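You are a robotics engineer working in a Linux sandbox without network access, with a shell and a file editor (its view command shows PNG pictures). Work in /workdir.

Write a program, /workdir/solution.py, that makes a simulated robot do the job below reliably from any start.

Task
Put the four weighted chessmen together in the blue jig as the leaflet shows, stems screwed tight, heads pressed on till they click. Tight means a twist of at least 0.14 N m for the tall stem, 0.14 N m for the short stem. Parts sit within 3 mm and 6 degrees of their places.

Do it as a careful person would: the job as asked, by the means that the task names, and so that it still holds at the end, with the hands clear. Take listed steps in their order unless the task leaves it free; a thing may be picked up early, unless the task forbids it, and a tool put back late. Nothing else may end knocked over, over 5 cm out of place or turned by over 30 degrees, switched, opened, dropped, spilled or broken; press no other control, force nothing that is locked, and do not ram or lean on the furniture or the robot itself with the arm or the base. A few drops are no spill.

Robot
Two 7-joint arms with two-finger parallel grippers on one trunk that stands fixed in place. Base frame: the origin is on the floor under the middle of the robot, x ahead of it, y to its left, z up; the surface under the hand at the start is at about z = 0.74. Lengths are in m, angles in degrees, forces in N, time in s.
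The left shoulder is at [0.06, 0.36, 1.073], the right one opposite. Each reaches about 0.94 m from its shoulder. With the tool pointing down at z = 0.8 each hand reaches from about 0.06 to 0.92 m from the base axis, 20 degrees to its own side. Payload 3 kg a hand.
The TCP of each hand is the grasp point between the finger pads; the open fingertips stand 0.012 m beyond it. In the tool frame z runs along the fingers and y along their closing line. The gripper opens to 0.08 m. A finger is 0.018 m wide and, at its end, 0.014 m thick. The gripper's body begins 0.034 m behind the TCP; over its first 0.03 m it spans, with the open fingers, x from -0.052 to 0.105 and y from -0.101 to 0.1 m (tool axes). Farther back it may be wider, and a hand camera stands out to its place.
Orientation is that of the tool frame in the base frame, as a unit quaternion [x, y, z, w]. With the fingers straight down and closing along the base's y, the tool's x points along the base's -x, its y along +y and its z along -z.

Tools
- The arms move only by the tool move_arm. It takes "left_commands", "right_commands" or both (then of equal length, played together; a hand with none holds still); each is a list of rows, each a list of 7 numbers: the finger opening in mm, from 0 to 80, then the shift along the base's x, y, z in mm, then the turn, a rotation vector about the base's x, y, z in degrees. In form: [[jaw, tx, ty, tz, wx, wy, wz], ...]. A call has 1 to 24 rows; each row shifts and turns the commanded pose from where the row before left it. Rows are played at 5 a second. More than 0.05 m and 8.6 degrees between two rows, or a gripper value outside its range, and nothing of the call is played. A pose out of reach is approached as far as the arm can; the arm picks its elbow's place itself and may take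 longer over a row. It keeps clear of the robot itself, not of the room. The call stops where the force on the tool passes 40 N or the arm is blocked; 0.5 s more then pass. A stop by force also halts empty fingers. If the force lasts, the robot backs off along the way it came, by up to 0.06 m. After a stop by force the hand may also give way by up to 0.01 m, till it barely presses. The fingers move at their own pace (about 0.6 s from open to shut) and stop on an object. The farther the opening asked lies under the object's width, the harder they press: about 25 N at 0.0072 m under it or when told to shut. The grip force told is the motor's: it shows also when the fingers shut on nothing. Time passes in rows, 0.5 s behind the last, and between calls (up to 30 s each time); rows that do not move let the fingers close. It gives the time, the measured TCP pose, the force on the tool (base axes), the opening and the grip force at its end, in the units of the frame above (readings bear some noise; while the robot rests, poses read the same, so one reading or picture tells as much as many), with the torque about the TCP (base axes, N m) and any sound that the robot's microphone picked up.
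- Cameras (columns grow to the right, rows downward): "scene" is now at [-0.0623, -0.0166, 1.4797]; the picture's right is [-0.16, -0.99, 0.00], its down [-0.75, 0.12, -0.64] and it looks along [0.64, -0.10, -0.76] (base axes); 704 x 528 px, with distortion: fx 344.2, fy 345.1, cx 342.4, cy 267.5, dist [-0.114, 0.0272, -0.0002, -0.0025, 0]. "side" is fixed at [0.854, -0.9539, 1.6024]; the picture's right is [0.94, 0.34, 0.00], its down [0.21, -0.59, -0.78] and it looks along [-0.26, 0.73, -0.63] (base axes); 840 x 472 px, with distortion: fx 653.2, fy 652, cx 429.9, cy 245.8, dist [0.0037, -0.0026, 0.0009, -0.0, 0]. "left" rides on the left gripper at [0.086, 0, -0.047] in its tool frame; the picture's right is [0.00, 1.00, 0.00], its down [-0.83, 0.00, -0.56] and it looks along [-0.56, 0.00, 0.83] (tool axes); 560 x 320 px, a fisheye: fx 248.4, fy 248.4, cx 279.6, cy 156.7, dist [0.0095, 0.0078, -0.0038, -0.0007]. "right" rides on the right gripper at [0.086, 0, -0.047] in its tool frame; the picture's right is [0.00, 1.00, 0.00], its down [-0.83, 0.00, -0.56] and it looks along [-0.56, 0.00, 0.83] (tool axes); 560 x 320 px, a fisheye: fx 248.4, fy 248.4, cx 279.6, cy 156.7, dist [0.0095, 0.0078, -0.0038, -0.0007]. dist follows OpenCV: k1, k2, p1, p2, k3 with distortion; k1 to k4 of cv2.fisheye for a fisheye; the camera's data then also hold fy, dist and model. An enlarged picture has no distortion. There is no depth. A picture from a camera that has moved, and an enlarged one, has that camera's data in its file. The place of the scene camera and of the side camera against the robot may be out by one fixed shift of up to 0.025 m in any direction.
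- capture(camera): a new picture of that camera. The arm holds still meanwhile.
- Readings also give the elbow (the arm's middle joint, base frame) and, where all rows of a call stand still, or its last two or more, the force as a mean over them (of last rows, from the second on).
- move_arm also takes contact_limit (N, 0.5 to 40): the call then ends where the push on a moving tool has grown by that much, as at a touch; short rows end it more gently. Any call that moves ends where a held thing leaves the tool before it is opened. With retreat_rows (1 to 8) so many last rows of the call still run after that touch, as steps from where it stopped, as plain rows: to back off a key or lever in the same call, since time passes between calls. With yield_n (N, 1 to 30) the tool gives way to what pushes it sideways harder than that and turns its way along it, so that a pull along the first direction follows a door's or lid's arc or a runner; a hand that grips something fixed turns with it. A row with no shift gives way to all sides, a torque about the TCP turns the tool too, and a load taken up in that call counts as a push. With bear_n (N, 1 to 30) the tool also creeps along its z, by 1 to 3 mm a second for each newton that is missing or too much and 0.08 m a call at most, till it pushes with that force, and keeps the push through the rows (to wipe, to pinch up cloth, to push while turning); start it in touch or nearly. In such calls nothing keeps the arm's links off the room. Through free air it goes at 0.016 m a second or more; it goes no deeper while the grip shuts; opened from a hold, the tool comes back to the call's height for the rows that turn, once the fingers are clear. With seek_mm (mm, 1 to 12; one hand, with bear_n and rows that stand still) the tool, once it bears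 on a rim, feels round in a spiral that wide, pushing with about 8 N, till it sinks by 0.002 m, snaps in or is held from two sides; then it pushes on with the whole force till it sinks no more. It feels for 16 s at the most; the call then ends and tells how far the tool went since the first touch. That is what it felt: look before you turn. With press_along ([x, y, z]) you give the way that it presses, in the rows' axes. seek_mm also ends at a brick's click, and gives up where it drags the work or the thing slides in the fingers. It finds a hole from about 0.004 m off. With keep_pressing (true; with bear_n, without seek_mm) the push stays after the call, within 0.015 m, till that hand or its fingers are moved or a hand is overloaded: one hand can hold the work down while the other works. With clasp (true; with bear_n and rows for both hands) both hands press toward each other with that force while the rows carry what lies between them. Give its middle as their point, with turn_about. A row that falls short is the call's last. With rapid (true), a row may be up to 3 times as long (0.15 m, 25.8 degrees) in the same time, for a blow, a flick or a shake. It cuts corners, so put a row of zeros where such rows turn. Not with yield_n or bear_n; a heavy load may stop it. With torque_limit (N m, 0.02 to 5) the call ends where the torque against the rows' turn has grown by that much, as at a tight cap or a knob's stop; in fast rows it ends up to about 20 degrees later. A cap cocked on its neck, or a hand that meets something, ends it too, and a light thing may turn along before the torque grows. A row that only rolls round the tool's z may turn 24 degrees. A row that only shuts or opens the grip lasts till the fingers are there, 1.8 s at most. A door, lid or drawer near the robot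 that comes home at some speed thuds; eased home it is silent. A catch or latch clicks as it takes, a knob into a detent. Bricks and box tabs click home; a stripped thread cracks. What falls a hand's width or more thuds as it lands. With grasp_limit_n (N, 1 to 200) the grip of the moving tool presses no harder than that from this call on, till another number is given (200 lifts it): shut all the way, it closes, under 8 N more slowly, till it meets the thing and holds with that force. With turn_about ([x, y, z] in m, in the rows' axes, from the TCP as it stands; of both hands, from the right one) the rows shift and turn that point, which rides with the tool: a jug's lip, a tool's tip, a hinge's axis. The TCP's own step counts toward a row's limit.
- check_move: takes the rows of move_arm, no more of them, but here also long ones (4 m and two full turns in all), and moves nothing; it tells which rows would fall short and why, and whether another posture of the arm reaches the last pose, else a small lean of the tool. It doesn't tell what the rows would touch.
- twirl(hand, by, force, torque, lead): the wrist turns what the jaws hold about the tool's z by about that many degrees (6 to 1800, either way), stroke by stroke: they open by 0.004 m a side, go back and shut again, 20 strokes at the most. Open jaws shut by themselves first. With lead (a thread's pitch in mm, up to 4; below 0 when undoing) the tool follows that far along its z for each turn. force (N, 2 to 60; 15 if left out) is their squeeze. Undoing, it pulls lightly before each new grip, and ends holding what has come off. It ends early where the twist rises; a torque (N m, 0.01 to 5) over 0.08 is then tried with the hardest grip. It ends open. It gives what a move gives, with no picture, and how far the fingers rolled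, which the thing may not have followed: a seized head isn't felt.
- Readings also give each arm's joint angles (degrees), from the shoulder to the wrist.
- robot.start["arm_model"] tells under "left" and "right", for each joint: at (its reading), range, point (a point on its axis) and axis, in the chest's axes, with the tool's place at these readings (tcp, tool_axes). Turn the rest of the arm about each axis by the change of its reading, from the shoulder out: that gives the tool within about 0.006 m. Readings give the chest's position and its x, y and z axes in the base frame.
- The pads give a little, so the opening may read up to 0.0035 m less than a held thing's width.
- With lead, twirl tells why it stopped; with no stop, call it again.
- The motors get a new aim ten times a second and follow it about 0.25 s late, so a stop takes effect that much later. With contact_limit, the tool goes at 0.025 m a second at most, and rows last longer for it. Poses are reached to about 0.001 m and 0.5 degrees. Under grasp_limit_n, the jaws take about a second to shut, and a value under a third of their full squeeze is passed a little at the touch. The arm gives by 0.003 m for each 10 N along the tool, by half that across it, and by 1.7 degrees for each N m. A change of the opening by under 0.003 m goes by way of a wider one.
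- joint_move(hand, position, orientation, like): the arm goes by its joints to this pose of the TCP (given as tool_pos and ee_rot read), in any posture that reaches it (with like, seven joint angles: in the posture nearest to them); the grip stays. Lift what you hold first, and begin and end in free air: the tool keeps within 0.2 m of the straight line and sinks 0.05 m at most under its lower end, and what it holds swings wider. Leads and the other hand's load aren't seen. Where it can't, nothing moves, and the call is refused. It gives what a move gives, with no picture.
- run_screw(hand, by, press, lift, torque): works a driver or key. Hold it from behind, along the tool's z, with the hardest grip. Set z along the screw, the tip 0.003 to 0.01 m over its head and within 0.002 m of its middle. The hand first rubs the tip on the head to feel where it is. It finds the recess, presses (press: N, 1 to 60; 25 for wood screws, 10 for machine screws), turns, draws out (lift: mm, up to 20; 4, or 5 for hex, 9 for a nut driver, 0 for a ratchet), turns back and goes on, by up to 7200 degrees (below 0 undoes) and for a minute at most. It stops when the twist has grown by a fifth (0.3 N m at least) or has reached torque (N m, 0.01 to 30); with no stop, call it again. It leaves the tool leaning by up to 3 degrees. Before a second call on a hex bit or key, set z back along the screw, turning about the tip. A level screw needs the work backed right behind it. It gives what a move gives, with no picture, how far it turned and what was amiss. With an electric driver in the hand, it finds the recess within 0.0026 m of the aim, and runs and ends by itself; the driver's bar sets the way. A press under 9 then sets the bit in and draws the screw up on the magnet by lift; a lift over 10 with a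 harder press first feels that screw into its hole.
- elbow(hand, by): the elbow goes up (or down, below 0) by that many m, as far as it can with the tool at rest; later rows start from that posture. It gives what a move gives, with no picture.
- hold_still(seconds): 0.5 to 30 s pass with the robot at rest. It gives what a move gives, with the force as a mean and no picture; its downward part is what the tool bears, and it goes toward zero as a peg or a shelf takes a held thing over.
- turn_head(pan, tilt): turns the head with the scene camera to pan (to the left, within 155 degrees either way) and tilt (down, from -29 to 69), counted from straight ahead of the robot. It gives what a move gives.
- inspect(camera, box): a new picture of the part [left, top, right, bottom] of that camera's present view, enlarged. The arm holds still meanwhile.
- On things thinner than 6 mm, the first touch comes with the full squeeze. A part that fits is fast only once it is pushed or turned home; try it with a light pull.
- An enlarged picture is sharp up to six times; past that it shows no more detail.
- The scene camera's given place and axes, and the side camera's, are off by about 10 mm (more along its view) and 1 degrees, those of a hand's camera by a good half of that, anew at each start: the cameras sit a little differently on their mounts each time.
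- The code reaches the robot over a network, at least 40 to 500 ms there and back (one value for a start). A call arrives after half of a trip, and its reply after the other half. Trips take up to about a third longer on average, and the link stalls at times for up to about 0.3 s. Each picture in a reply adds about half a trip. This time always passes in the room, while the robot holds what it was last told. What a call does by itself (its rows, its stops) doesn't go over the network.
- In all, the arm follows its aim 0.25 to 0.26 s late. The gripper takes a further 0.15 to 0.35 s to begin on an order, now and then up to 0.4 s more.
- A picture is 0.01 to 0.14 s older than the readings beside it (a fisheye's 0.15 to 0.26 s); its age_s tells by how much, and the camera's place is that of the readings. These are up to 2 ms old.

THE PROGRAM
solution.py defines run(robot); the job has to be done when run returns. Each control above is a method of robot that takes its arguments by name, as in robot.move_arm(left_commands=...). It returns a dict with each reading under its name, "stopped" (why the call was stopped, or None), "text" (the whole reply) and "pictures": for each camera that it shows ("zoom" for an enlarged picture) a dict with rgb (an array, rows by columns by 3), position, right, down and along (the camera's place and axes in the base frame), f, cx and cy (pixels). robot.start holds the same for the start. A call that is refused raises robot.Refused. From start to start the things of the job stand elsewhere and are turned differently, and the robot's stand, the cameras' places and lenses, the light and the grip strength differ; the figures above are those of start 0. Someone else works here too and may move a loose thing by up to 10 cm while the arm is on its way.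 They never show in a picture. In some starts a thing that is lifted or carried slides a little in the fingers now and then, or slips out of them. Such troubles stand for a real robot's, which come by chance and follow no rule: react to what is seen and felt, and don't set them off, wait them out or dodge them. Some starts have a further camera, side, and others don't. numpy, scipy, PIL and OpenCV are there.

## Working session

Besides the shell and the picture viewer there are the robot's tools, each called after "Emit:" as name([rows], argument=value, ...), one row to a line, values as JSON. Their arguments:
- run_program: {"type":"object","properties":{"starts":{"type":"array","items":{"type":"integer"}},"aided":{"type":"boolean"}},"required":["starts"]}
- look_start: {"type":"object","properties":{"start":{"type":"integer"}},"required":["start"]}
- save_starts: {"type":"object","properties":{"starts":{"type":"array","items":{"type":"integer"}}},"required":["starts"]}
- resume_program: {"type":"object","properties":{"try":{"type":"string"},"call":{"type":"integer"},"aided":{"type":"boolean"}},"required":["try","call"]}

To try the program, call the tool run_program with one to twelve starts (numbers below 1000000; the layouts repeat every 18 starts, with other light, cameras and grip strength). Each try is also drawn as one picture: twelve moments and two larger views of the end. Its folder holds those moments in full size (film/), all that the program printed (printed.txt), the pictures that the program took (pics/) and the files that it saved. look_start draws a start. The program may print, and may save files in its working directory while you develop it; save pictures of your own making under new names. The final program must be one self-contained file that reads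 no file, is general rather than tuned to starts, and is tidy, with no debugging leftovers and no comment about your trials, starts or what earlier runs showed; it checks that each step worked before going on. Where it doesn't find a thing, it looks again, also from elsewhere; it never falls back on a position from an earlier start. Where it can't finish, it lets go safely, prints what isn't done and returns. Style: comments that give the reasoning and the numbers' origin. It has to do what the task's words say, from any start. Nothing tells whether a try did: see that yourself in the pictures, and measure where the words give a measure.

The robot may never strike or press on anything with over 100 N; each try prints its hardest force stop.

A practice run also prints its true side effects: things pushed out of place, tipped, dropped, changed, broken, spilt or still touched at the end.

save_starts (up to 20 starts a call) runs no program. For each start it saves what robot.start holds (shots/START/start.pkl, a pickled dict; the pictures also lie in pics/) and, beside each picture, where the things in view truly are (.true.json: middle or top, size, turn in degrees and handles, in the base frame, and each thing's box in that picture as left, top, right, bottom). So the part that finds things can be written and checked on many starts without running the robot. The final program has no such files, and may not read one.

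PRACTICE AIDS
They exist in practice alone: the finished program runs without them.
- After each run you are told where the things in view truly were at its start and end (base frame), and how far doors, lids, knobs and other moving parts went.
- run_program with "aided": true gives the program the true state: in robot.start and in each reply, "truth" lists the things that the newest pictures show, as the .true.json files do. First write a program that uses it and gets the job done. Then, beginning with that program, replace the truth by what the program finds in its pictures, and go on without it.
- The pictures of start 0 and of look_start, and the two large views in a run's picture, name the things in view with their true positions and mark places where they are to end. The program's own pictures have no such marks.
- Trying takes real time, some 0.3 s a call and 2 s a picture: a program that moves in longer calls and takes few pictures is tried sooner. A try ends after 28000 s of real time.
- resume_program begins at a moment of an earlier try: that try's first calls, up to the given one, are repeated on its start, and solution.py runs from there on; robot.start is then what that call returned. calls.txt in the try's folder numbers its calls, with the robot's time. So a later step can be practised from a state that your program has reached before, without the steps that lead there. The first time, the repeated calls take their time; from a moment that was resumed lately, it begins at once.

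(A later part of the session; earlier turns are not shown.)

```bash
cd /workdir/dev/src; cat 10_base.py 12_dev.py 15_shapes.py
```

```text
import contextlib
import functools
import itertools
import math

import cv2
import numpy as np
from scipy.ndimage import gaussian_filter1d
from scipy.spatial import ConvexHull, cKDTree
from scipy.spatial.transform import Rotation

# Lengths are in mm and angles in degrees throughout; only the robot's own calls use metres.
UP = np.array([0.0, 0.0, 1.0])


def turn(vector):
    """The matrix of a rotation vector."""
    return cv2.Rodrigues(np.radians(np.asarray(vector, float)))[0]


def turn_between(a, b):
    """The rotation vector, in base axes, that takes orientation a to b."""
    return Rotation.from_matrix(b @ a.T).as_rotvec(degrees=True)


def about_z(angle):
    return turn([0, 0, angle])


def tool_axes(yaw, lean=0.0):
    """Fingers down, closing line level. A positive lean lowers the camera's side of the hand."""
    return about_z(yaw) @ turn([0, -lean, 0]) @ np.diag([-1.0, 1.0, -1.0])


def yaw_of(tool):
    return math.degrees(math.atan2(-tool[0, 1], tool[1, 1]))


def lean_of(up):
    """The tool's lean, from the upward direction in its frame."""
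    return math.degrees(math.atan2(-up[0], -up[2]))


def bearing(vector):
    return math.degrees(math.atan2(vector[1], vector[0]))


def wrap(angle, period=360.0):
    return (angle + period / 2) % period - period / 2


def length(vector):
    return float(np.linalg.norm(vector))


def unit(vectors):
    return vectors / (np.linalg.norm(vectors, axis=-1, keepdims=True) + 1e-9)


# DEV-BEGIN
import pickle, traceback, time
np.set_printoptions(suppress=True, precision=1, linewidth=250)
FAULTS = {}
DEV = dict(log=None, t=0.0, n=0, truth=[], fits=[], pics=[], tables=[], faults=FAULTS)
def note(*a):
    if DEV['log']: print('%6.1f' % DEV['t'], *[round(float(v), 2) if isinstance(v, (float, np.floating)) else v for v in a], file=DEV['log'], flush=True)
def dev_start(robot):
    DEV['log'] = open('log.txt', 'w'); DEV['cpu'] = time.process_time()
def dev_crash():
    note('CRASH', traceback.format_exc()); print('CRASH', traceback.format_exc()[-300:]); return ['crash']
def dev_end():
    note('END cpu', time.process_time() - DEV['cpu'], 'pictures', DEV['n'])
    pickle.dump(dict(fits=DEV['fits'], pics=DEV['pics'], tables=DEV['tables'], exams=DEV.get('exams', []), mounts=DEV.get('mounts'), jig=DEV.get('jig')), open('data.pkl', 'wb'))
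def dev_reply(arm, r):
    DEV['t'] = r.get('time_s', DEV['t'])
    if r.get('truth'): DEV['truth'] = r['truth']
    extra = [l[:150] for l in r.get('text', '').split('\n') if l and not l.startswith(('left_', 'right_', 'time_s', 'chest', 'head pan', 'right joints', 'left joints', 'stops so'))]
    note('  .', arm.side[0], arm.pose, 'F', arm.force, 'Tz', round(float(arm.torque[2]), 2), 'o', round(arm.opening, 1), 'q', arm.joints[[2, 3, 6]].round(), extra or '')
def dev_picture(r, name, camera):
    DEV['n'] += 1
    DEV['truth'] = r.get('truth', [])
    DEV['pics'].append(dict({k: v for k, v in r['pictures'][name].items() if k != 'rgb'}, camera=camera, t=DEV['t'], truth=DEV['truth']))
def dev_fit(tag, guess, found, view, hand=None):
    T = [t for t in DEV['truth'] if t['name'].replace('steel ', '') == guess.kind.name]
    t = min(T, key=lambda t: length(np.array(t['centre']) * 1000 - guess.centre), default=None)
    mid = lambda th: th.place(UP * th.kind.height / 2)
    true = '' if t is None else ('true-found', np.array(t['centre']) * 1000 - mid(found), 'yaw', round(float(wrap(t['yaw'] - found.yaw, found.kind.period or 360))), 'tilt', t['tilt'])
    d = mid(found) - mid(guess)
    note(tag, str(guess), 'pic', DEV['n'], 'score', found.score, 'moved', d if hand is None else d @ hand.axes, turn_between(guess.axes, found.axes) @ (np.eye(3) if hand is None else hand.axes), *true)
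    DEV['fits'].append(dict(tag=tag, kind=guess.kind.name, tone=guess.tone, guess=(guess.at, guess.axes), found=(found.at, found.axes, found.score), n=DEV['n'], eye=view.eye, axes=view.axes, truth=t, tool=None if hand is None else (hand.at, hand.axes)))
def dev_stock(job):
    W = job.table; DEV['mounts'], DEV['jig'] = job.cameras.mounts, (W.jig.at, W.jig.axes)
    note('stock', len(W.loose), 'weakest', [f'{t} {t.at.round()} {t.tilt:.0f} {t.score:.2f}' for t in W.loose if t.score < 0.62 or t.tilt > 5], 'rack', W.rack and round(W.rack.score, 2), 'missing', [(k.name, t) for k, t in W.missing()], [p.mean(0).round() for p in W.unknown])
    DEV['tables'].append(dict(n=DEV['n'], jig=DEV['jig'], rack=W.rack and (W.rack.at, W.rack.axes), built=W.built_over, furn=W.furniture.astype(np.float32), loose=[(t.kind.name, t.tone, t.at, t.axes) for t in W.loose], seated={k: len(v) for k, v in W.seated.items()}))
def dev_examined(job, spot, count, fits):
    near = best_first(f for f in fits if length(f.centre[:2] - spot) < 60)[:1]
    T = [t for t in DEV['truth'] if near and t['name'].replace('steel ', '') == near[0].kind.name]
    t = min(T, key=lambda t: length(np.array(t['centre']) * 1000 - near[0].centre), default=None)
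    note('examined', spot, 'pic', DEV['n'], count, *[f'{f} {f.centre} tilt {f.tilt:.0f} score {f.score:.2f}' for f in near], *(['true-found', np.array(t['centre']) * 1000 - near[0].place(UP * near[0].kind.height / 2), 'tilt', t['tilt']] if t else []))
    DEV.setdefault('exams', []).append(dict(spot=spot, n=DEV['n'], count=count, table=len(DEV['tables']) - 1))
def dev_fault(job, where, hand, home):
    todo = DEV['faults'].pop((where, str(home)), None)
    if todo is None: return
    note('FAULT', where, str(home), todo); print('FAULT', where, home, todo)
    if todo != 'raise':
        if any(todo): hand.follow([hand.pose + [*todo, 0, 0]], 10)
        hand.let_go(hand.grip.opening)
    raise Trouble('injected')
# DEV-END


# ---------------------------------------------------------------------------------------------------------
# The things of the job. Sizes were measured in enlarged pictures of the parts. A shape is a list of convex
# pieces, each given by its corners; z is the part's axis and z = 0 its underside.

def lathe(*rings, sides=24, centre=(0.0, 0.0)):
    """A convex piece turned from (radius, height) pairs."""
    angles = np.arange(sides) * 2 * math.pi / sides
    return np.vstack([np.c_[centre[0] + r * np.cos(angles), centre[1] + r * np.sin(angles), np.full(sides, z)]
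                      for r, z in rings])


def block(xs, ys, zs):
    return np.array(list(itertools.product(xs, ys, zs)), float)


def hexagon(flats, *heights):
    return lathe(*[(flats / math.sqrt(3), z) for z in heights], sides=6)


def foot_shape(flats):
    return [hexagon(flats, 0, 14), lathe((3.9, 14), (3.9, 34), sides=12)]


def stem_shape(rim, waist, collar):
    return [lathe((rim, 0), (rim, 5), (rim - 1.5, 6.2)), lathe((rim - 1.5, 6), (rim - 1.5, 11.3), waist[0]),
            lathe(*waist), lathe(waist[1], (7.5, 31)), lathe((7.5, 31), (7.5, collar - 7)),
            lathe((7.5, collar - 7), (11, collar - 3), (11, collar)),
            lathe((3.35, collar), (3.35, collar + 8), sides=12)]


def ring_of(count, radius, start=0.0):
    return [about_z(start + i * 360 / count)[:2, 0] * radius for i in range(count)]


NECK = [lathe((10, 0), (10, 3), (8.5, 4.2)), lathe((8.5, 4), (8.5, 13.5))]
MITRE = [(8.5, 10), (10.2, 16), (10, 22), (7, 29), (3.5, 32)]
MERLON_TOPS = [np.array([about_z(45 + 90 * i + angle) @ [radius, 0, 28] for radius, half in ((13, 31.5), (9.5, -26.5))
                         for angle in np.linspace(-half, half, 5)]) for i in range(4)]


def edge_loops(loops, spacing=0.7):
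    """Points along closed chains of edges; each row holds a point and its edge's direction."""
    rows = []
    for corners in loops:
        for a, b in zip(corners, np.roll(corners, -1, 0)):
            count = max(1, round(length(b - a) / spacing))
            rows += [np.r_[a + (b - a) * (i + 0.5) / count, b - a] for i in range(count)]
    return np.array(rows)


def slit_edge(height):
    """Where a plane through that height on the axis, rising by 0.9 toward -x, cuts the bishop's mitre."""
    angles, z = np.radians(np.linspace(93, 267, 30)), height
    for _ in range(8):
        radius = np.interp(z, *np.transpose(MITRE)[::-1])
        z = height - 0.9 * radius * np.cos(angles)
    return np.c_[radius * np.cos(angles), radius * np.sin(angles), z]


def skin_of(pieces, spacing=3.0):
    """Points all over the surface, for measuring clearances."""
    points = []
    for piece in pieces:
        for a, b, c in piece[ConvexHull(piece).simplices]:
            count = math.ceil(max(length(a - b), length(b - c), length(a - c)) / spacing)
            u, v = np.argwhere(np.tri(count + 1)[::-1]).T[:, :, None] / count
            points.append(a + u * (b - a) + v * (c - a))
    return thin_out(np.vstack(points), spacing)


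def thin_out(points, spacing):
    return points[np.unique(np.rint(points / spacing), axis=0, return_index=True)[1]]


class Kind:
    """A sort of part. `grip` holds the height of the TCP and that of the band which the pads touch, `middle` is
    the height of its centre of mass, and after a turn by `period` its outline is the same (0: after any turn).
    `shown` are the pieces whose outline is looked for, and `marks` the edges that tell how a head is turned."""

    def __init__(self, name, pieces, grip, grip_width, middle, period=0, shown=None, marks=()):
        self.name, self.pieces, self.period, self.marks = name, pieces, period, edge_loops(marks)
        self.role = name.split()[-1]
        (self.grip_at, self.band), self.grip_width, self.middle = grip, grip_width, middle
        self.shown = shown or pieces
        self.corners = np.vstack(pieces)
        self.height = self.corners[:, 2].max()
        self.radius = np.hypot(*self.corners[:, :2].T).max()
        self.skin = skin_of(pieces)
        self.box = np.array([[self.corners.min(0), self.corners.max(0)]])
        self.faces = [ConvexHull(piece).equations for piece in pieces]
        lattice = block(*[np.arange(low + 1.5, high, 3) for low, high in self.box[0].T])
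        self.core = lattice[self.contains(lattice)]

    def contains(self, points):
        return np.any([(points @ faces[:, :3].T + faces[:, 3]).max(1) < 0 for faces in self.faces], axis=0)

    def rest_height(self, axes):
        """How high its centre of mass is over level ground."""
        return -((self.corners - UP * self.middle) @ axes[2]).min()

    def upright_axes(self):
        step = {'rack': 3, 'foot': 12}.get(self.role, 45)
        return [about_z(yaw) for yaw in range(0, max(1, self.period), step)]

    def fallen_axes(self):
        """The ways it can lie: at each tilt where its middle is lower than at the tilts next to it."""
        spin = about_z(30 if self.role == 'foot' else 90)
        poses = [turn([0, tilt, 0]) @ spin for tilt in range(182)]
        level = np.array([self.rest_height(axes) for axes in poses])
        rests = [i for i in range(45, 181) if level[i] <= level[max(0, i - 8):i + 9].min()]
        return [about_z(yaw) @ poses[i] for i in rests for yaw in range(0, 360 if i < 178 else 1, 12)]

    def any_axes(self):
        """All ways it can be turned, 15 to 20 degrees apart. A weight is the same either way up."""
        spins = (0, 20, 40) if self.role == 'foot' else (0,)
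        return [about_z(heading) @ turn([0, tilt, 0]) @ about_z(spin) for spin in spins
                for tilt in range(0, 91 if self.role == 'weight' else 181, 15)
                for heading in np.linspace(0, 360, max(1, round(20 * math.sin(math.radians(tilt)))), endpoint=False)]


def weight_kind(name, width):
    # Polished steel mirrors the table in its side, so only the top face shows a dependable outline.
    return Kind(name, [lathe((width / 2, 0), (width / 2, 10))], (14, 6.5), width, 5,
                shown=[lathe((width / 2, 10), sides=36)])


LARGE_FOOT = Kind('large foot', foot_shape(46), (19.2, 10.8), 46, 8, 60)
SMALL_FOOT = Kind('small foot', foot_shape(40), (19.2, 10.8), 40, 8, 60)
LARGE_WEIGHT = weight_kind('large weight', 28)
SMALL_WEIGHT = weight_kind('small weight', 23)
TALL_STEM = Kind('tall stem', stem_shape(19, [(12.5, 17.5), (9, 25)], 73), (53, 51), 15, 30)
SHORT_STEM = Kind('short stem', stem_shape(16.5, [(10.4, 16.5), (8.4, 24)], 53), (38, 36.5), 15, 22)
KING = Kind('king head', NECK + [lathe((8.5, 13.5), (13, 26), (13, 28), (7, 31)),
                                 block((-2.25, 2.25), (-2.25, 2.25), (31, 46)),
                                 block((-7, 7), (-2.25, 2.25), (37, 42))], (25, 27), 26, 19, 180,
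            marks=[block(xs, (-2.25, 2.25), [z])[[0, 1, 3, 2]]
                   for xs, z in (((-7, -2.25), 42), ((-2.25, 2.25), 46), ((2.25, 7), 42))])
QUEEN = Kind('queen head', NECK + [lathe((8.5, 13.5), (14, 28), (14, 30)), lathe((6, 30), (4, 32), (0.1, 33))]
             + [lathe((1.7, 30), (1.7, 32), (0.8, 33), sides=6, centre=c) for c in ring_of(8, 11.7)],
             (26, 28), 28, 19, 45, marks=[lathe((1.6, 32), sides=12, centre=c) for c in ring_of(8, 11.7)])
BISHOP = Kind('bishop head', [NECK[0], lathe((8.5, 4), (8.5, 10)), lathe(*MITRE)], (20, 18), 20.4, 16,
              marks=[np.vstack([slit_edge(18.05), slit_edge(16.35)[::-1]])])
ROOK = Kind('rook head', [lathe((10, 0), (10, 6)), lathe((10, 6), (13, 10), (13, 22))]
            + [np.vstack([top, top - 6 * UP]) for top in MERLON_TOPS], (19, 16), 26, 14, 90, marks=MERLON_TOPS)
RACK_PLATE = block((-115, 115), (-22, 22), (0, 8))
RACK = Kind('grey rack', [RACK_PLATE] + [lathe((3.2, 8), (3.2, 16), centre=(x, 0)) for x in (-90, -30, 30, 90)],
            (0, 0), 0, 4, 180, shown=[RACK_PLATE])

# The jig's x runs along its row of pockets from the rook to the king, its y from the back to the labels.
JIG = Kind('blue jig', [block((-152, 152), (-36, 46), (0, 13))], (0, 0), 0, 6, 360)
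JIG_TABS = skin_of([block((side * 152, side * 172), (-12, 12), (0, 11)) for side in (-1, 1)])
POCKET_FLOOR, POCKET_PLAY = 8.0, 1.2

# The leaflet's chessmen: the pocket's place along the jig, the colour, and the parts from the bottom up.
CHESSMEN = {
    'rook': (-114, 'black', (SMALL_FOOT, SMALL_WEIGHT, SHORT_STEM, ROOK)),
    'bishop': (-38, 'white', (SMALL_FOOT, SMALL_WEIGHT, SHORT_STEM, BISHOP)),
    'queen': (38, 'black', (LARGE_FOOT, LARGE_WEIGHT, TALL_STEM, QUEEN)),
    'king': (114, 'white', (LARGE_FOOT, LARGE_WEIGHT, TALL_STEM, KING)),
}


class Thing:
    """A part, the rack or the jig, where it is believed to be; `score` is how much of its outline was seen."""

    def __init__(self, kind, tone, at, axes, score=0.0):
        self.kind, self.tone, self.score = kind, tone, score
        self.at, self.axes = np.array(at, float), np.array(axes, float)

    def __str__(self):
        return f'{self.tone} {self.kind.name}'

    def moved(self, at=None, axes=None):
        return Thing(self.kind, self.tone, self.at if at is None else at, self.axes if axes is None else axes)

    def place(self, points):
        return np.asarray(points, float) @ self.axes.T + self.at

    def local(self, points):
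        return (points - self.at) @ self.axes

    def in_frame(self, origin, axes):
        return self.moved((self.at - origin) @ axes, axes.T @ self.axes)

    def from_frame(self, origin, axes):
        return self.moved(origin + axes @ self.at, axes @ self.axes)

    @property
    def centre(self):
        return self.at + self.axes[:, 2] * self.kind.middle

    @property
    def tilt(self):
        return math.degrees(math.acos(np.clip(self.axes[2, 2], -1, 1)))

    @property
    def yaw(self):
        return bearing(self.axes[:, 0])

    @property
    def skin(self):
        return self.place(self.kind.skin)

    def overlaps(self, other):
        """Whether the two share more of their room than a weight does with the stud in its hole (12 %)."""
        return length(self.centre - other.centre) < 80 and any(
            a.kind.contains(a.local(b.place(b.kind.core))).mean() > 0.18 for a, b in ((self, other), (other, self)))
```

```bash
cd /workdir/dev/src; cat 20_vision.py 25_find.py
```

```text
# ---------------------------------------------------------------------------------------------------------
# Seeing: outlines of the known shapes are laid on the edges in the pictures.

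class View:
    """A picture with its camera. `mount` corrects the camera's given place and axes, in the camera's own axes."""

    def __init__(self, picture, camera, mount):
        self.lens, self.camera = picture, camera
        self.size = np.array(picture['rgb'].shape[1::-1])
        u, _, vt = np.linalg.svd([picture['right'], picture['down'], picture['along']])
        self.given = np.array(picture['position']) * 1000, (u @ vt).T
        self.correct(mount)

    def correct(self, mount):
        self.eye = self.given[0] + self.given[1] @ mount[:3]
        self.axes = self.given[1] @ turn(mount[3:])

    def project(self, points):
        lens = self.lens
        seen = (points - self.eye) @ self.axes
        xy = seen[..., :2] / np.maximum(seen[..., 2:], 1e-3)
        r2 = (xy ** 2).sum(-1, keepdims=True)
        if lens.get('model') == 'fisheye':
            r = np.sqrt(r2) + 1e-9
            angle = np.arctan(r)
            xy = xy * angle * np.polyval([*lens['dist'][::-1], 1], angle ** 2) / r
        elif lens.get('model'):
            k1, k2, p1, p2, k3 = lens['dist']
            xy = (xy * np.polyval([k3, k2, k1, 1], r2) + 2 * xy * (xy @ [p2, p1])[..., None] + r2 * [p2, p1])
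        return xy * [lens['f'], lens.get('fy', lens['f'])] + [lens['cx'], lens['cy']]

    def sharpness(self, point):
        """Pixels for each mm at that point."""
        return self.lens['f'] / length(point - self.eye)

    def usable(self, columns, rows):
        inside = (columns >= 0) & (rows >= 0) & (columns <= self.size[0] - 1) & (rows <= self.size[1] - 1)
        if self.lens.get('model') != 'fisheye':
            return inside
        # The fingers fill the bottom of a hand's picture, and the lens leaves its corners black.
        right, down = (columns - self.lens['cx']) / self.lens['f'], (rows - self.lens['cy']) / self.lens['f']
        return inside & (down < 0.27) & (np.hypot(right, down) < 1.0)

    def shows(self, point, margin=0.0):
        around = margin * np.array([[1, 0, 0], [-1, 0, 0], [0, 1, 0], [0, -1, 0]])
        return self.usable(*self.project(point + around).T).all()

    @functools.lru_cache(maxsize=8)
    def layers(self):
        """Each tone has a measure that rises from a thing of that tone to the wood or the jig around it."""
        rgb = cv2.GaussianBlur(self.lens['rgb'].astype(np.float32), (0, 0), 0.6)
        rgb[~self.usable(*np.ogrid[:self.size[1], :self.size[0]][::-1])] = np.nan
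        red, green, blue = cv2.split(rgb)
        high, low = np.maximum(np.maximum(red, green), blue), np.minimum(np.minimum(red, green), blue)
        return {'black': high, 'white': high - 1.35 * low, 'steel': high - low, 'blue': red - blue,
                'pocket': 3 * blue, 'warmth': (red - blue) / (red + blue + 20)}

    def wood(self):
        """The table's warmth and brightness in this picture; it is the warmest large thing in any of them."""
        warmth, light = self.layers()['warmth'][::3, ::3], self.layers()['black'][::3, ::3]
        table = warmth > 0.35
        return (np.median(warmth[table]), np.median(light[table])) if table.mean() > 0.03 else (0.6, 190.0)

    def lookup(self, name, pixels):
        flat = np.clip(pixels, -9, 9999).astype(np.float32).reshape(-1, pixels.shape[-2], 2)
        values = cv2.remap(self.layers()[name], flat, None, cv2.INTER_LINEAR, borderValue=np.nan)
        return values.reshape(pixels.shape[:-1])

    def sample(self, name, points):
        return self.lookup(name, self.project(points))

    def contrast(self, tone, inside, outside, greys):
        """The rise from pixels inside a thing of that tone to pixels outside it. With `greys`, the thing may be
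        seen against the rack or another part, where any step in brightness counts."""
        rise = self.lookup(tone, outside) - self.lookup(tone, inside)
        if greys:
            light = self.lookup('black', outside)
            grey = self.lookup('steel', outside) < 0.4 * light + 10
            rise = np.maximum(rise, 2 * grey * abs(light - self.lookup('black', inside)))
        return rise


# The hand cameras' place and line of sight in the tool frame, from the robot's description.
CAMERA_PLACE, CAMERA_ALONG = np.array([86.0, 0, -47]), np.array([-0.56, 0, 0.83])


class Cameras:
    def __init__(self, robot):
        self.robot = robot
        self.mounts = {camera: np.zeros(6) for camera in ('scene', 'left', 'right')}

    def capture(self, camera):
        return self.view(self.robot.capture(camera=camera), camera, camera)

    def enlarge(self, whole, points):
        """An enlarged picture of the part of the present view that holds these points."""
        pixels = whole.project(points)
        low = np.clip(pixels.min(0), 0, whole.size - 40)
        high = np.clip(pixels.max(0), low + 40, whole.size)
        return self.view(self.robot.inspect(camera=whole.camera, box=[*map(float, low), *map(float, high)]),
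                         'zoom', whole.camera)

    def view(self, reply, name, camera):
        dev_picture(reply, name, camera)  # DEV
        return View(reply['pictures'][name], camera, self.mounts[camera])


def outline(pieces, eye, spacing):
    """Points on the outline of a union of convex pieces as seen from `eye`, and the outward normals there."""
    middle = np.vstack(pieces).mean(0)
    distance = length(middle - eye)
    axes = about_z(bearing(middle - eye)) @ turn([0, math.degrees(math.acos((middle - eye)[2] / distance)), 0])

    def flatten(points):
        seen = (points - eye) @ axes
        return seen[:, :2] / seen[:, 2:] * distance

    hulls, points, tangents = [], [], []
    for piece in pieces:
        flat = flatten(piece).astype(np.float32)
        loop = cv2.convexHull(flat, returnPoints=False)[:, 0]
        hulls.append(flat[loop])
        loop = np.append(loop, loop[0])
        run = np.append(0, np.hypot(*(flat[loop[1:]] - flat[loop[:-1]]).T).cumsum())
        marks = np.arange(spacing / 2, run[-1], spacing)
        side = np.searchsorted(run, marks) - 1
        edge = piece[loop[side + 1]] - piece[loop[side]]
        points.append(piece[loop[side]] + edge * ((marks - run[side]) / (run[side + 1] - run[side]))[:, None])
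        tangents.append(edge)
    points = np.vstack(points)
    normals = unit(np.cross(np.vstack(tangents), points - eye))
    if len(pieces) > 1:
        # A point is on the union's outline if half a mm farther out no piece covers the view.
        low = np.vstack(hulls).min(0) - 2
        cover = np.zeros(((np.vstack(hulls).max(0) - low + 2) * 5).astype(int)[::-1], np.uint8)
        for hull in hulls:
            cv2.fillConvexPoly(cover, np.rint((hull - low) * 5).astype(np.int32), 1)
        column, row = np.rint((flatten(points + 0.5 * normals) - low) * 5).astype(int).T
        free = cover[row, column] == 0
        points, normals = points[free], normals[free]
    return points, normals


def outline_of(thing, view, spacing=None):
    spacing = spacing or max(0.8, 2.0 / view.sharpness(thing.at), thing.kind.radius / 40)
    return outline([thing.place(piece) for piece in thing.kind.shown], view.eye, spacing)


def find_edges(view, tone, points, normals, reach, greys=False):
    """For each outline point, how far out (mm) the contrast is strongest, and a weight from 0 to 1 for that.

    Points outside the picture get the weight NaN."""
    pixel = 1 / view.sharpness(points.mean(0))
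    step = max(pixel / 2, reach / 24)
    span = max(1, round(max(pixel, 0.25) / step))
    count = math.ceil(max(reach, 1.5 * pixel) / step)
    offsets = np.arange(-count - span, count + span + 1) * step
    start = view.project(points)
    pixels = start[:, None] + (view.project(points + normals) - start)[:, None] * offsets[:, None]
    rise = view.contrast(tone, pixels[:, :-2 * span], pixels[:, 2 * span:], greys)
    unseen = np.isnan(rise).any(1)
    rise[unseen] = 0
    best = (rise * (1 - 0.4 * np.linspace(-1, 1, rise.shape[1]) ** 2))[:, 1:-1].argmax(1) + 1
    before, peak, after = (rise[np.arange(len(best)), best + k] for k in (-1, 0, 1))
    fraction = np.clip((after - before) / (2 * np.maximum(2 * peak - before - after, 1e-3)), -1, 1)
    weight = np.clip((peak - 8) / 25, 0, 1)
    return offsets[best + span] + fraction * step, np.where(unseen, np.nan, weight)


def solve_robustly(rows, misses, weights, noise, prior_rows, prior_misses):
    """Least squares in which edges that belong to something else lose their say."""
    change = np.zeros(rows.shape[1])
    for widen in (3.0, 2.0, 1.3, 1.0, 1.0):
        say = weights / (1 + ((rows @ change - misses) / (noise * widen)) ** 2) ** 2 / noise ** 2
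        normal = (rows * say[:, None]).T
        change = np.linalg.solve(normal @ rows + prior_rows.T @ prior_rows,
                                 normal @ misses + prior_rows.T @ prior_misses)
    return change


def motion_rows(points, normals, pivot):
    """How far each outline point moves along its normal for a shift (mm) and a turn (degrees) about `pivot`."""
    return np.c_[normals, np.radians(np.cross(points - pivot, normals))]


def fit(thing, views, slack, reaches=(3.0, 1.5, 1.0), frame=np.eye(3), greys=False):
    """The thing moved so that its outline lies on the pictures' edges, with its score.

    `slack` is how far it may be expected to shift (mm) and turn (degrees) along the axes of `frame`."""
    views = [view for view in views if view.shows(thing.centre)]
    fitted, total = thing.moved(), np.zeros(6)
    if not views:
        return fitted
    prior = np.kron(np.eye(2), frame.T) / np.array(slack)[:, None]
    for reach in reaches:
        found = []
        for view in views:
            points, normals = outline_of(fitted, view)
            misses, weights = find_edges(view, thing.tone, points, normals, reach, greys)
            noise = math.hypot(0.12, 0.4 / view.sharpness(thing.at), reach / 6)
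            found.append(np.c_[motion_rows(points, normals, fitted.centre), misses, weights, 0 * misses + noise])
        found = np.vstack(found)
        found = found[~np.isnan(found[:, 7])]
        if len(found) < 10:
            return thing.moved()
        rows, (misses, weights, noise) = found[:, :6], found[:, 6:].T
        # Neighbouring points share their errors, so they count for a quarter each.
        change = solve_robustly(rows, misses, weights / 4, noise, prior, -prior @ total)
        total += change
        centre, fitted.axes = fitted.centre + change[:3], turn(change[3:]) @ fitted.axes
        fitted.at = centre - fitted.axes[:, 2] * thing.kind.middle
        fitted.score = float(np.mean(weights * np.exp(-((rows @ change - misses) / (noise + 0.3)) ** 2)))
    return fitted


def read_turn(head, view):
    """The upright head turned so that its marks lie on the picture's edges, or None where they don't show."""
    yaws = np.arange(head.kind.period or 360)
    marks = head.kind.marks.reshape(-1, 2, 3) @ np.array([about_z(-yaw) for yaw in yaws])[:, None]
    points = marks[:, :, 0] + head.at
    normals = unit(np.cross(marks[:, :, 1], points - view.eye))
    facing = (unit(marks[:, :, 0] * [1, 1, 0] + 3 * UP) * unit(view.eye - points)).sum(-1) > 0.15
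    scores = np.zeros(len(yaws))
    # The head's own place is known to a few tenths, so the marks are also tried shifted by that much.
    for shift in block((-0.3, 0, 0.3), np.linspace(-0.9, 0.9, 7), [0]) @ view.axes.T:
        inside, outside = (np.array([view.sample(layer, points + shift + side * normals)
                                     for layer in ('black', 'pocket')]) for side in (-0.4, 0.4))
        step = (outside - inside) / (outside + inside + 10)
        # The slit is darker than the mitre in all colours, and hidden on its far side.
        step = step.min(0) * facing if head.kind is BISHOP else abs(step).max(0)
        scores = np.maximum(scores, np.nan_to_num(np.clip(6 * step, 0, 1)).mean(1))
    best = gaussian_filter1d(scores, 2, mode='wrap').argmax()
    DEV['marks'] = scores[best]  # DEV
    return head.moved(axes=about_z(yaws[best])) if scores[best] > 0.33 else None


def pocket_rims(jig, eye):
    points, normals = [], []
    for along, _, kinds in CHESSMEN.values():
        corners = jig.place(hexagon(kinds[0].grip_width + POCKET_PLAY, JIG.height) + [along, 0, 0])
        for a, b in zip(corners, np.roll(corners, -1, 0)):
            points.append(a + (b - a) * np.linspace(0.15, 0.85, 6)[:, None])
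            normals.append(unit(np.cross(b - a, eye - points[-1])))
    return np.vstack(points), np.vstack(normals)


def calibrate(jig, views, mounts):
    """Finds the jig, the table's height and each camera's true mount from the jig's edges in all these views.

    A wrong mount moves the jig differently in views with different wrist turns, which tells the two apart.
    The unknowns are six for the jig, six for each camera, and three for the noise in each view's axes."""
    cameras = sorted({view.camera for view in views})
    views = [view for view in views if any(view.shows(jig.place([x, 0, 0])) for x in (-114, 0, 114))]
    doubt = np.r_[50, 50, 1.5, 0.01, 0.01, 10, np.tile([12, 12, 12, 1, 1, 1], len(cameras)), [0.04] * 3 * len(views)]
    total = np.r_[np.zeros(6), np.concatenate([mounts[camera] for camera in cameras]), np.zeros(3 * len(views))]
    columns = [np.r_[6 + 6 * cameras.index(view.camera) + np.arange(6), 6 + 6 * len(cameras) + 3 * i + np.arange(3)]
               for i, view in enumerate(views)]
    for reach in (40, 25, 12, 6, 3, 1.5, 1, 1):
        found = []
        for view, own in zip(views, columns):
            view.correct(total[own[:6]] + np.r_[0, 0, 0, total[own[6:]]])
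            points, normals = outline_of(jig, view)
            edges = [('blue', points, normals)]
            if reach <= 3:
                # Shadow and reflection blur the lower edges, so the fine rounds take the top face alone.
                top = jig.local(points)[:, 2] > JIG.height - 0.1
                edges = [('blue', points[top], normals[top]), ('pocket', *pocket_rims(jig, view.eye))]
            for layer, points, normals in edges:
                misses, weights = find_edges(view, layer, points, normals, reach)
                rows = np.zeros((len(points), len(total)))
                rows[:, :6] = motion_rows(points, normals, jig.at)
                camera_rows = -motion_rows(points, normals, view.eye) @ np.kron(np.eye(2), view.axes)
                rows[:, own] = np.c_[camera_rows, camera_rows[:, 3:]]
                noise = math.hypot(0.07, 0.3 / view.sharpness(jig.at), reach / 10)
                found.append(np.c_[rows, misses, weights, 0 * misses + noise][~np.isnan(weights)])
        found = np.vstack(found)
        rows, (misses, weights, noise) = found[:, :-3], found[:, -3:].T
        change = solve_robustly(rows, misses, weights / 4, noise, np.diag(1 / doubt), -total / doubt)
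        total += change
        jig = jig.moved(jig.at + change[:3], about_z(change[5]) @ jig.axes)
        jig.score = float(np.mean(weights * (abs(rows @ change - misses) < 2.5 * noise)))
    for i, camera in enumerate(cameras):
        mounts[camera] = total[6 + 6 * i:12 + 6 * i]
    return jig


# The table in cells of 2 mm, and those of them that a leaning hand can reach.
CELL = 2.0
GRID = np.stack(np.meshgrid(np.arange(240, 1100, CELL), np.arange(-720, 720, CELL), [0.0], indexing='ij'), -1)[:, :, 0]
REACHED = ((np.hypot(GRID[..., 0] - 60, abs(GRID[..., 1]) - 360) < 960) & (GRID[..., 0] > 270)
           & (abs(GRID[..., 1]) < 690)).astype(np.uint8)


def disc(width):
    return cv2.getStructuringElement(cv2.MORPH_ELLIPSE, (int(width / CELL) | 1,) * 2)


def cell_of(points):
    cells = np.clip(np.rint((points[..., :2] - GRID[0, 0, :2]) / CELL), 0, np.array(GRID.shape[:2]) - 1).astype(int)
    return cells[..., 0], cells[..., 1]


def spot_jig(view, table):
    """The jig's rough place: the largest blue patch of its shape on the table, or None."""
    blue = (view.sample('warmth', GRID + UP * (table + JIG.height)) < -0.25).astype(np.uint8)
    patches = cv2.findContours(cv2.morphologyEx(blue, cv2.MORPH_CLOSE, disc(14)), cv2.RETR_EXTERNAL,
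                               cv2.CHAIN_APPROX_SIMPLE)[0]
    for patch in sorted(patches, key=cv2.contourArea, reverse=True)[:1]:
        middle, (a, b), angle = cv2.minAreaRect(GRID[patch[:, 0, 1], patch[:, 0, 0], :2].astype(np.float32))
        if 270 < max(a, b) < 390 and 60 < min(a, b) < 125:
            # The labels face the robot, which puts the king on its left.
            return Thing(JIG, 'blue', [*middle, table], about_z((angle if a > b else angle + 90) % 180))
    return None


def not_bare(views, jig, height):
    """The grid's cells at that height where the views agree that they see neither wood nor jig."""
    seen, bare = np.zeros(GRID.shape[:2]), np.zeros(GRID.shape[:2])
    by_jig = (abs(jig.local(GRID)[..., :2]) < [210, 90]).all(-1)
    for view in views:
        pixels = view.project(GRID + UP * (jig.at[2] + height))
        warmth, light = view.lookup('warmth', pixels), view.lookup('black', pixels)
        seen += ~np.isnan(warmth)
        # Black parts mirror the wood's colour, but far darker.
        bare += (warmth > 0.6 * view.wood[0]) & (light > 0.5 * view.wood[1]) | (warmth < -0.25) & by_jig
    return cv2.morphologyEx(((seen > 0) & (bare <= 0.2 * seen)).astype(np.uint8), cv2.MORPH_OPEN, disc(6))


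def best_views(views, point, count=5):
    """The sharpest views of a point, each from a different place."""
    chosen = []
    for view in sorted(views, key=lambda v: (not v.shows(point, 40), -v.sharpness(point))):
        if len(chosen) < count and view.shows(point, 12) and all(length(view.eye - v.eye) > 5 for v in chosen):
            chosen.append(view)
    return chosen


def colours_inside(thing, views):
    """Warmth and brightness, as shares of the wood's, of points just inside the thing's outline."""
    colours = [np.zeros((0, 2))]
    for view in views:
        points, normals = outline_of(thing, view, 3.0)
        colours.append(np.c_[view.sample('warmth', points - 3 * normals),
                             view.sample('black', points - 3 * normals)] / view.wood)
    colours = np.vstack(colours)
    return colours[~np.isnan(colours).any(1)].T


def tone_fits(thing, views):
    """Black parts show 0.14 to 0.35 of the wood's brightness and white ones over 0.75; only black ones, which
    mirror the table, come near its warmth."""
    warmth, light = colours_inside(thing, views)
    if len(light) == 0:
        return False
    if thing.tone == 'black':
        return np.median(light) < 0.5
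    return -0.4 < np.median(warmth) < 0.65 and (thing.tone == 'steel' or np.median(light) > 0.5)


def has_gone(thing, view):
    """Whether the view shows bare wood where the thing should be. What hides it doesn't look like wood."""
    if not view.shows(thing.centre, 30):
        return False
    warmth, light = colours_inside(thing, [view])
    return len(light) > 5 and np.mean((warmth > 0.75) & (light > 0.6)) > 0.85


def best_place(kind, tones, axes, centres, views, greys=False, leeway=1.5):
    """For each tone, the thing at that of the centres where its outline meets the most contrast."""
    middle = centres.mean(0)
    thing = Thing(kind, None, middle - axes[:, 2] * kind.middle, axes)
    contrast = np.zeros((len(tones), len(centres)))
    for view in views:
        points, normals = outline_of(thing, view, max(3.0, kind.radius / 10))
        moved = (view.project(centres) - view.project(middle))[:, None]
        inside, outside = (view.project(points + side * normals) + moved for side in (-leeway, leeway))
        for i, tone in enumerate(tones):
            rise = np.nan_to_num(view.contrast(tone, inside, outside, greys))
            contrast[i] += np.clip(rise / 60, 0, 1).mean(1) / len(views)
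    return [Thing(kind, tone, thing.at + centres[row.argmax()] - middle, axes, row.max())
            for tone, row in zip(tones, contrast)]


def patches(cells):
    """The places of the cells in each connected patch; long patches come in pieces of 70 mm at most."""
    count, labels = cv2.connectedComponents(cells)
    for label in range(1, count):
        spots = GRID[labels == label][:, :2]
        size = np.ptp(spots, axis=0) + 1
        piece = (spots - spots.min(0)) // (size / np.ceil(size / 70))
        for index in np.unique(piece, axis=0):
            yield spots[(piece == index).all(1)]


def best_first(things):
    return sorted(things, key=lambda thing: -thing.score)


def search_flat(table, spots, views, fallen=False):
    """The best fits at these spots for the missing parts, standing or fallen over on level ground."""
    wanted, floors, guesses = table.missing(), table.floor_at(spots), []
    seeing = best_views(views, np.r_[spots.mean(0), floors.min() + 15])
    for kind in dict.fromkeys(kind for kind, _ in wanted) if seeing else ():
        tones = sorted({tone for k, tone in wanted if k is kind})
        tried = [guess for axes in (kind.fallen_axes() if fallen else kind.upright_axes())
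                 for guess in best_place(kind, tones, axes, np.c_[spots, floors + kind.rest_height(axes)],
                                         seeing[:4], greys=table.among_greys(spots.mean(0)))]
        for tone in tones:
            guesses += best_first(guess for guess in tried if guess.tone == tone)[:1 + fallen]
    guesses = [guess for guess in best_first(guesses) if guess.score > 0.3 and tone_fits(guess, seeing)]
    found = []
    for guess in guesses[:3]:
        slack = [3, 3, 1.5, 8, 8, 20] if fallen else [3, 3, 0.7, 0.3, 0.3, 20 if guess.kind.period else 0.1]
        found.append(table.grounded(fit(guess, seeing, slack, greys=table.among_greys(guess.centre))))
    return found


def search_askew(table, spots, views):
    """The best fits at these spots for the missing parts, turned any way and resting on whatever is there."""
    relief, found = table.relief(), []
    seeing = best_views(views, np.r_[spots.mean(0), table.level + 15])
    for kind, tone in dict.fromkeys(table.missing()) if seeing else ():
        skin, guesses = thin_out(kind.skin, 5) - UP * kind.middle, []
        for axes in kind.any_axes():
            points = skin @ axes.T
            heights = (relief[cell_of(spots[:, None] + points[:, :2])] - points[:, 2]).max(1)
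            guesses += best_place(kind, [tone], axes, np.c_[spots, heights], seeing[:3],
                                  greys=table.among_greys(spots.mean(0)), leeway=3)
        found += [fit(guess, seeing, [3, 3, 3, 10, 10, 15], (6, 4, 2.5, 1.5, 1), greys=table.among_greys(guess.centre))
                  for guess in best_first(guesses)[:12]]
    return [table.grounded(thing) for thing in found if tone_fits(thing, seeing)]
```

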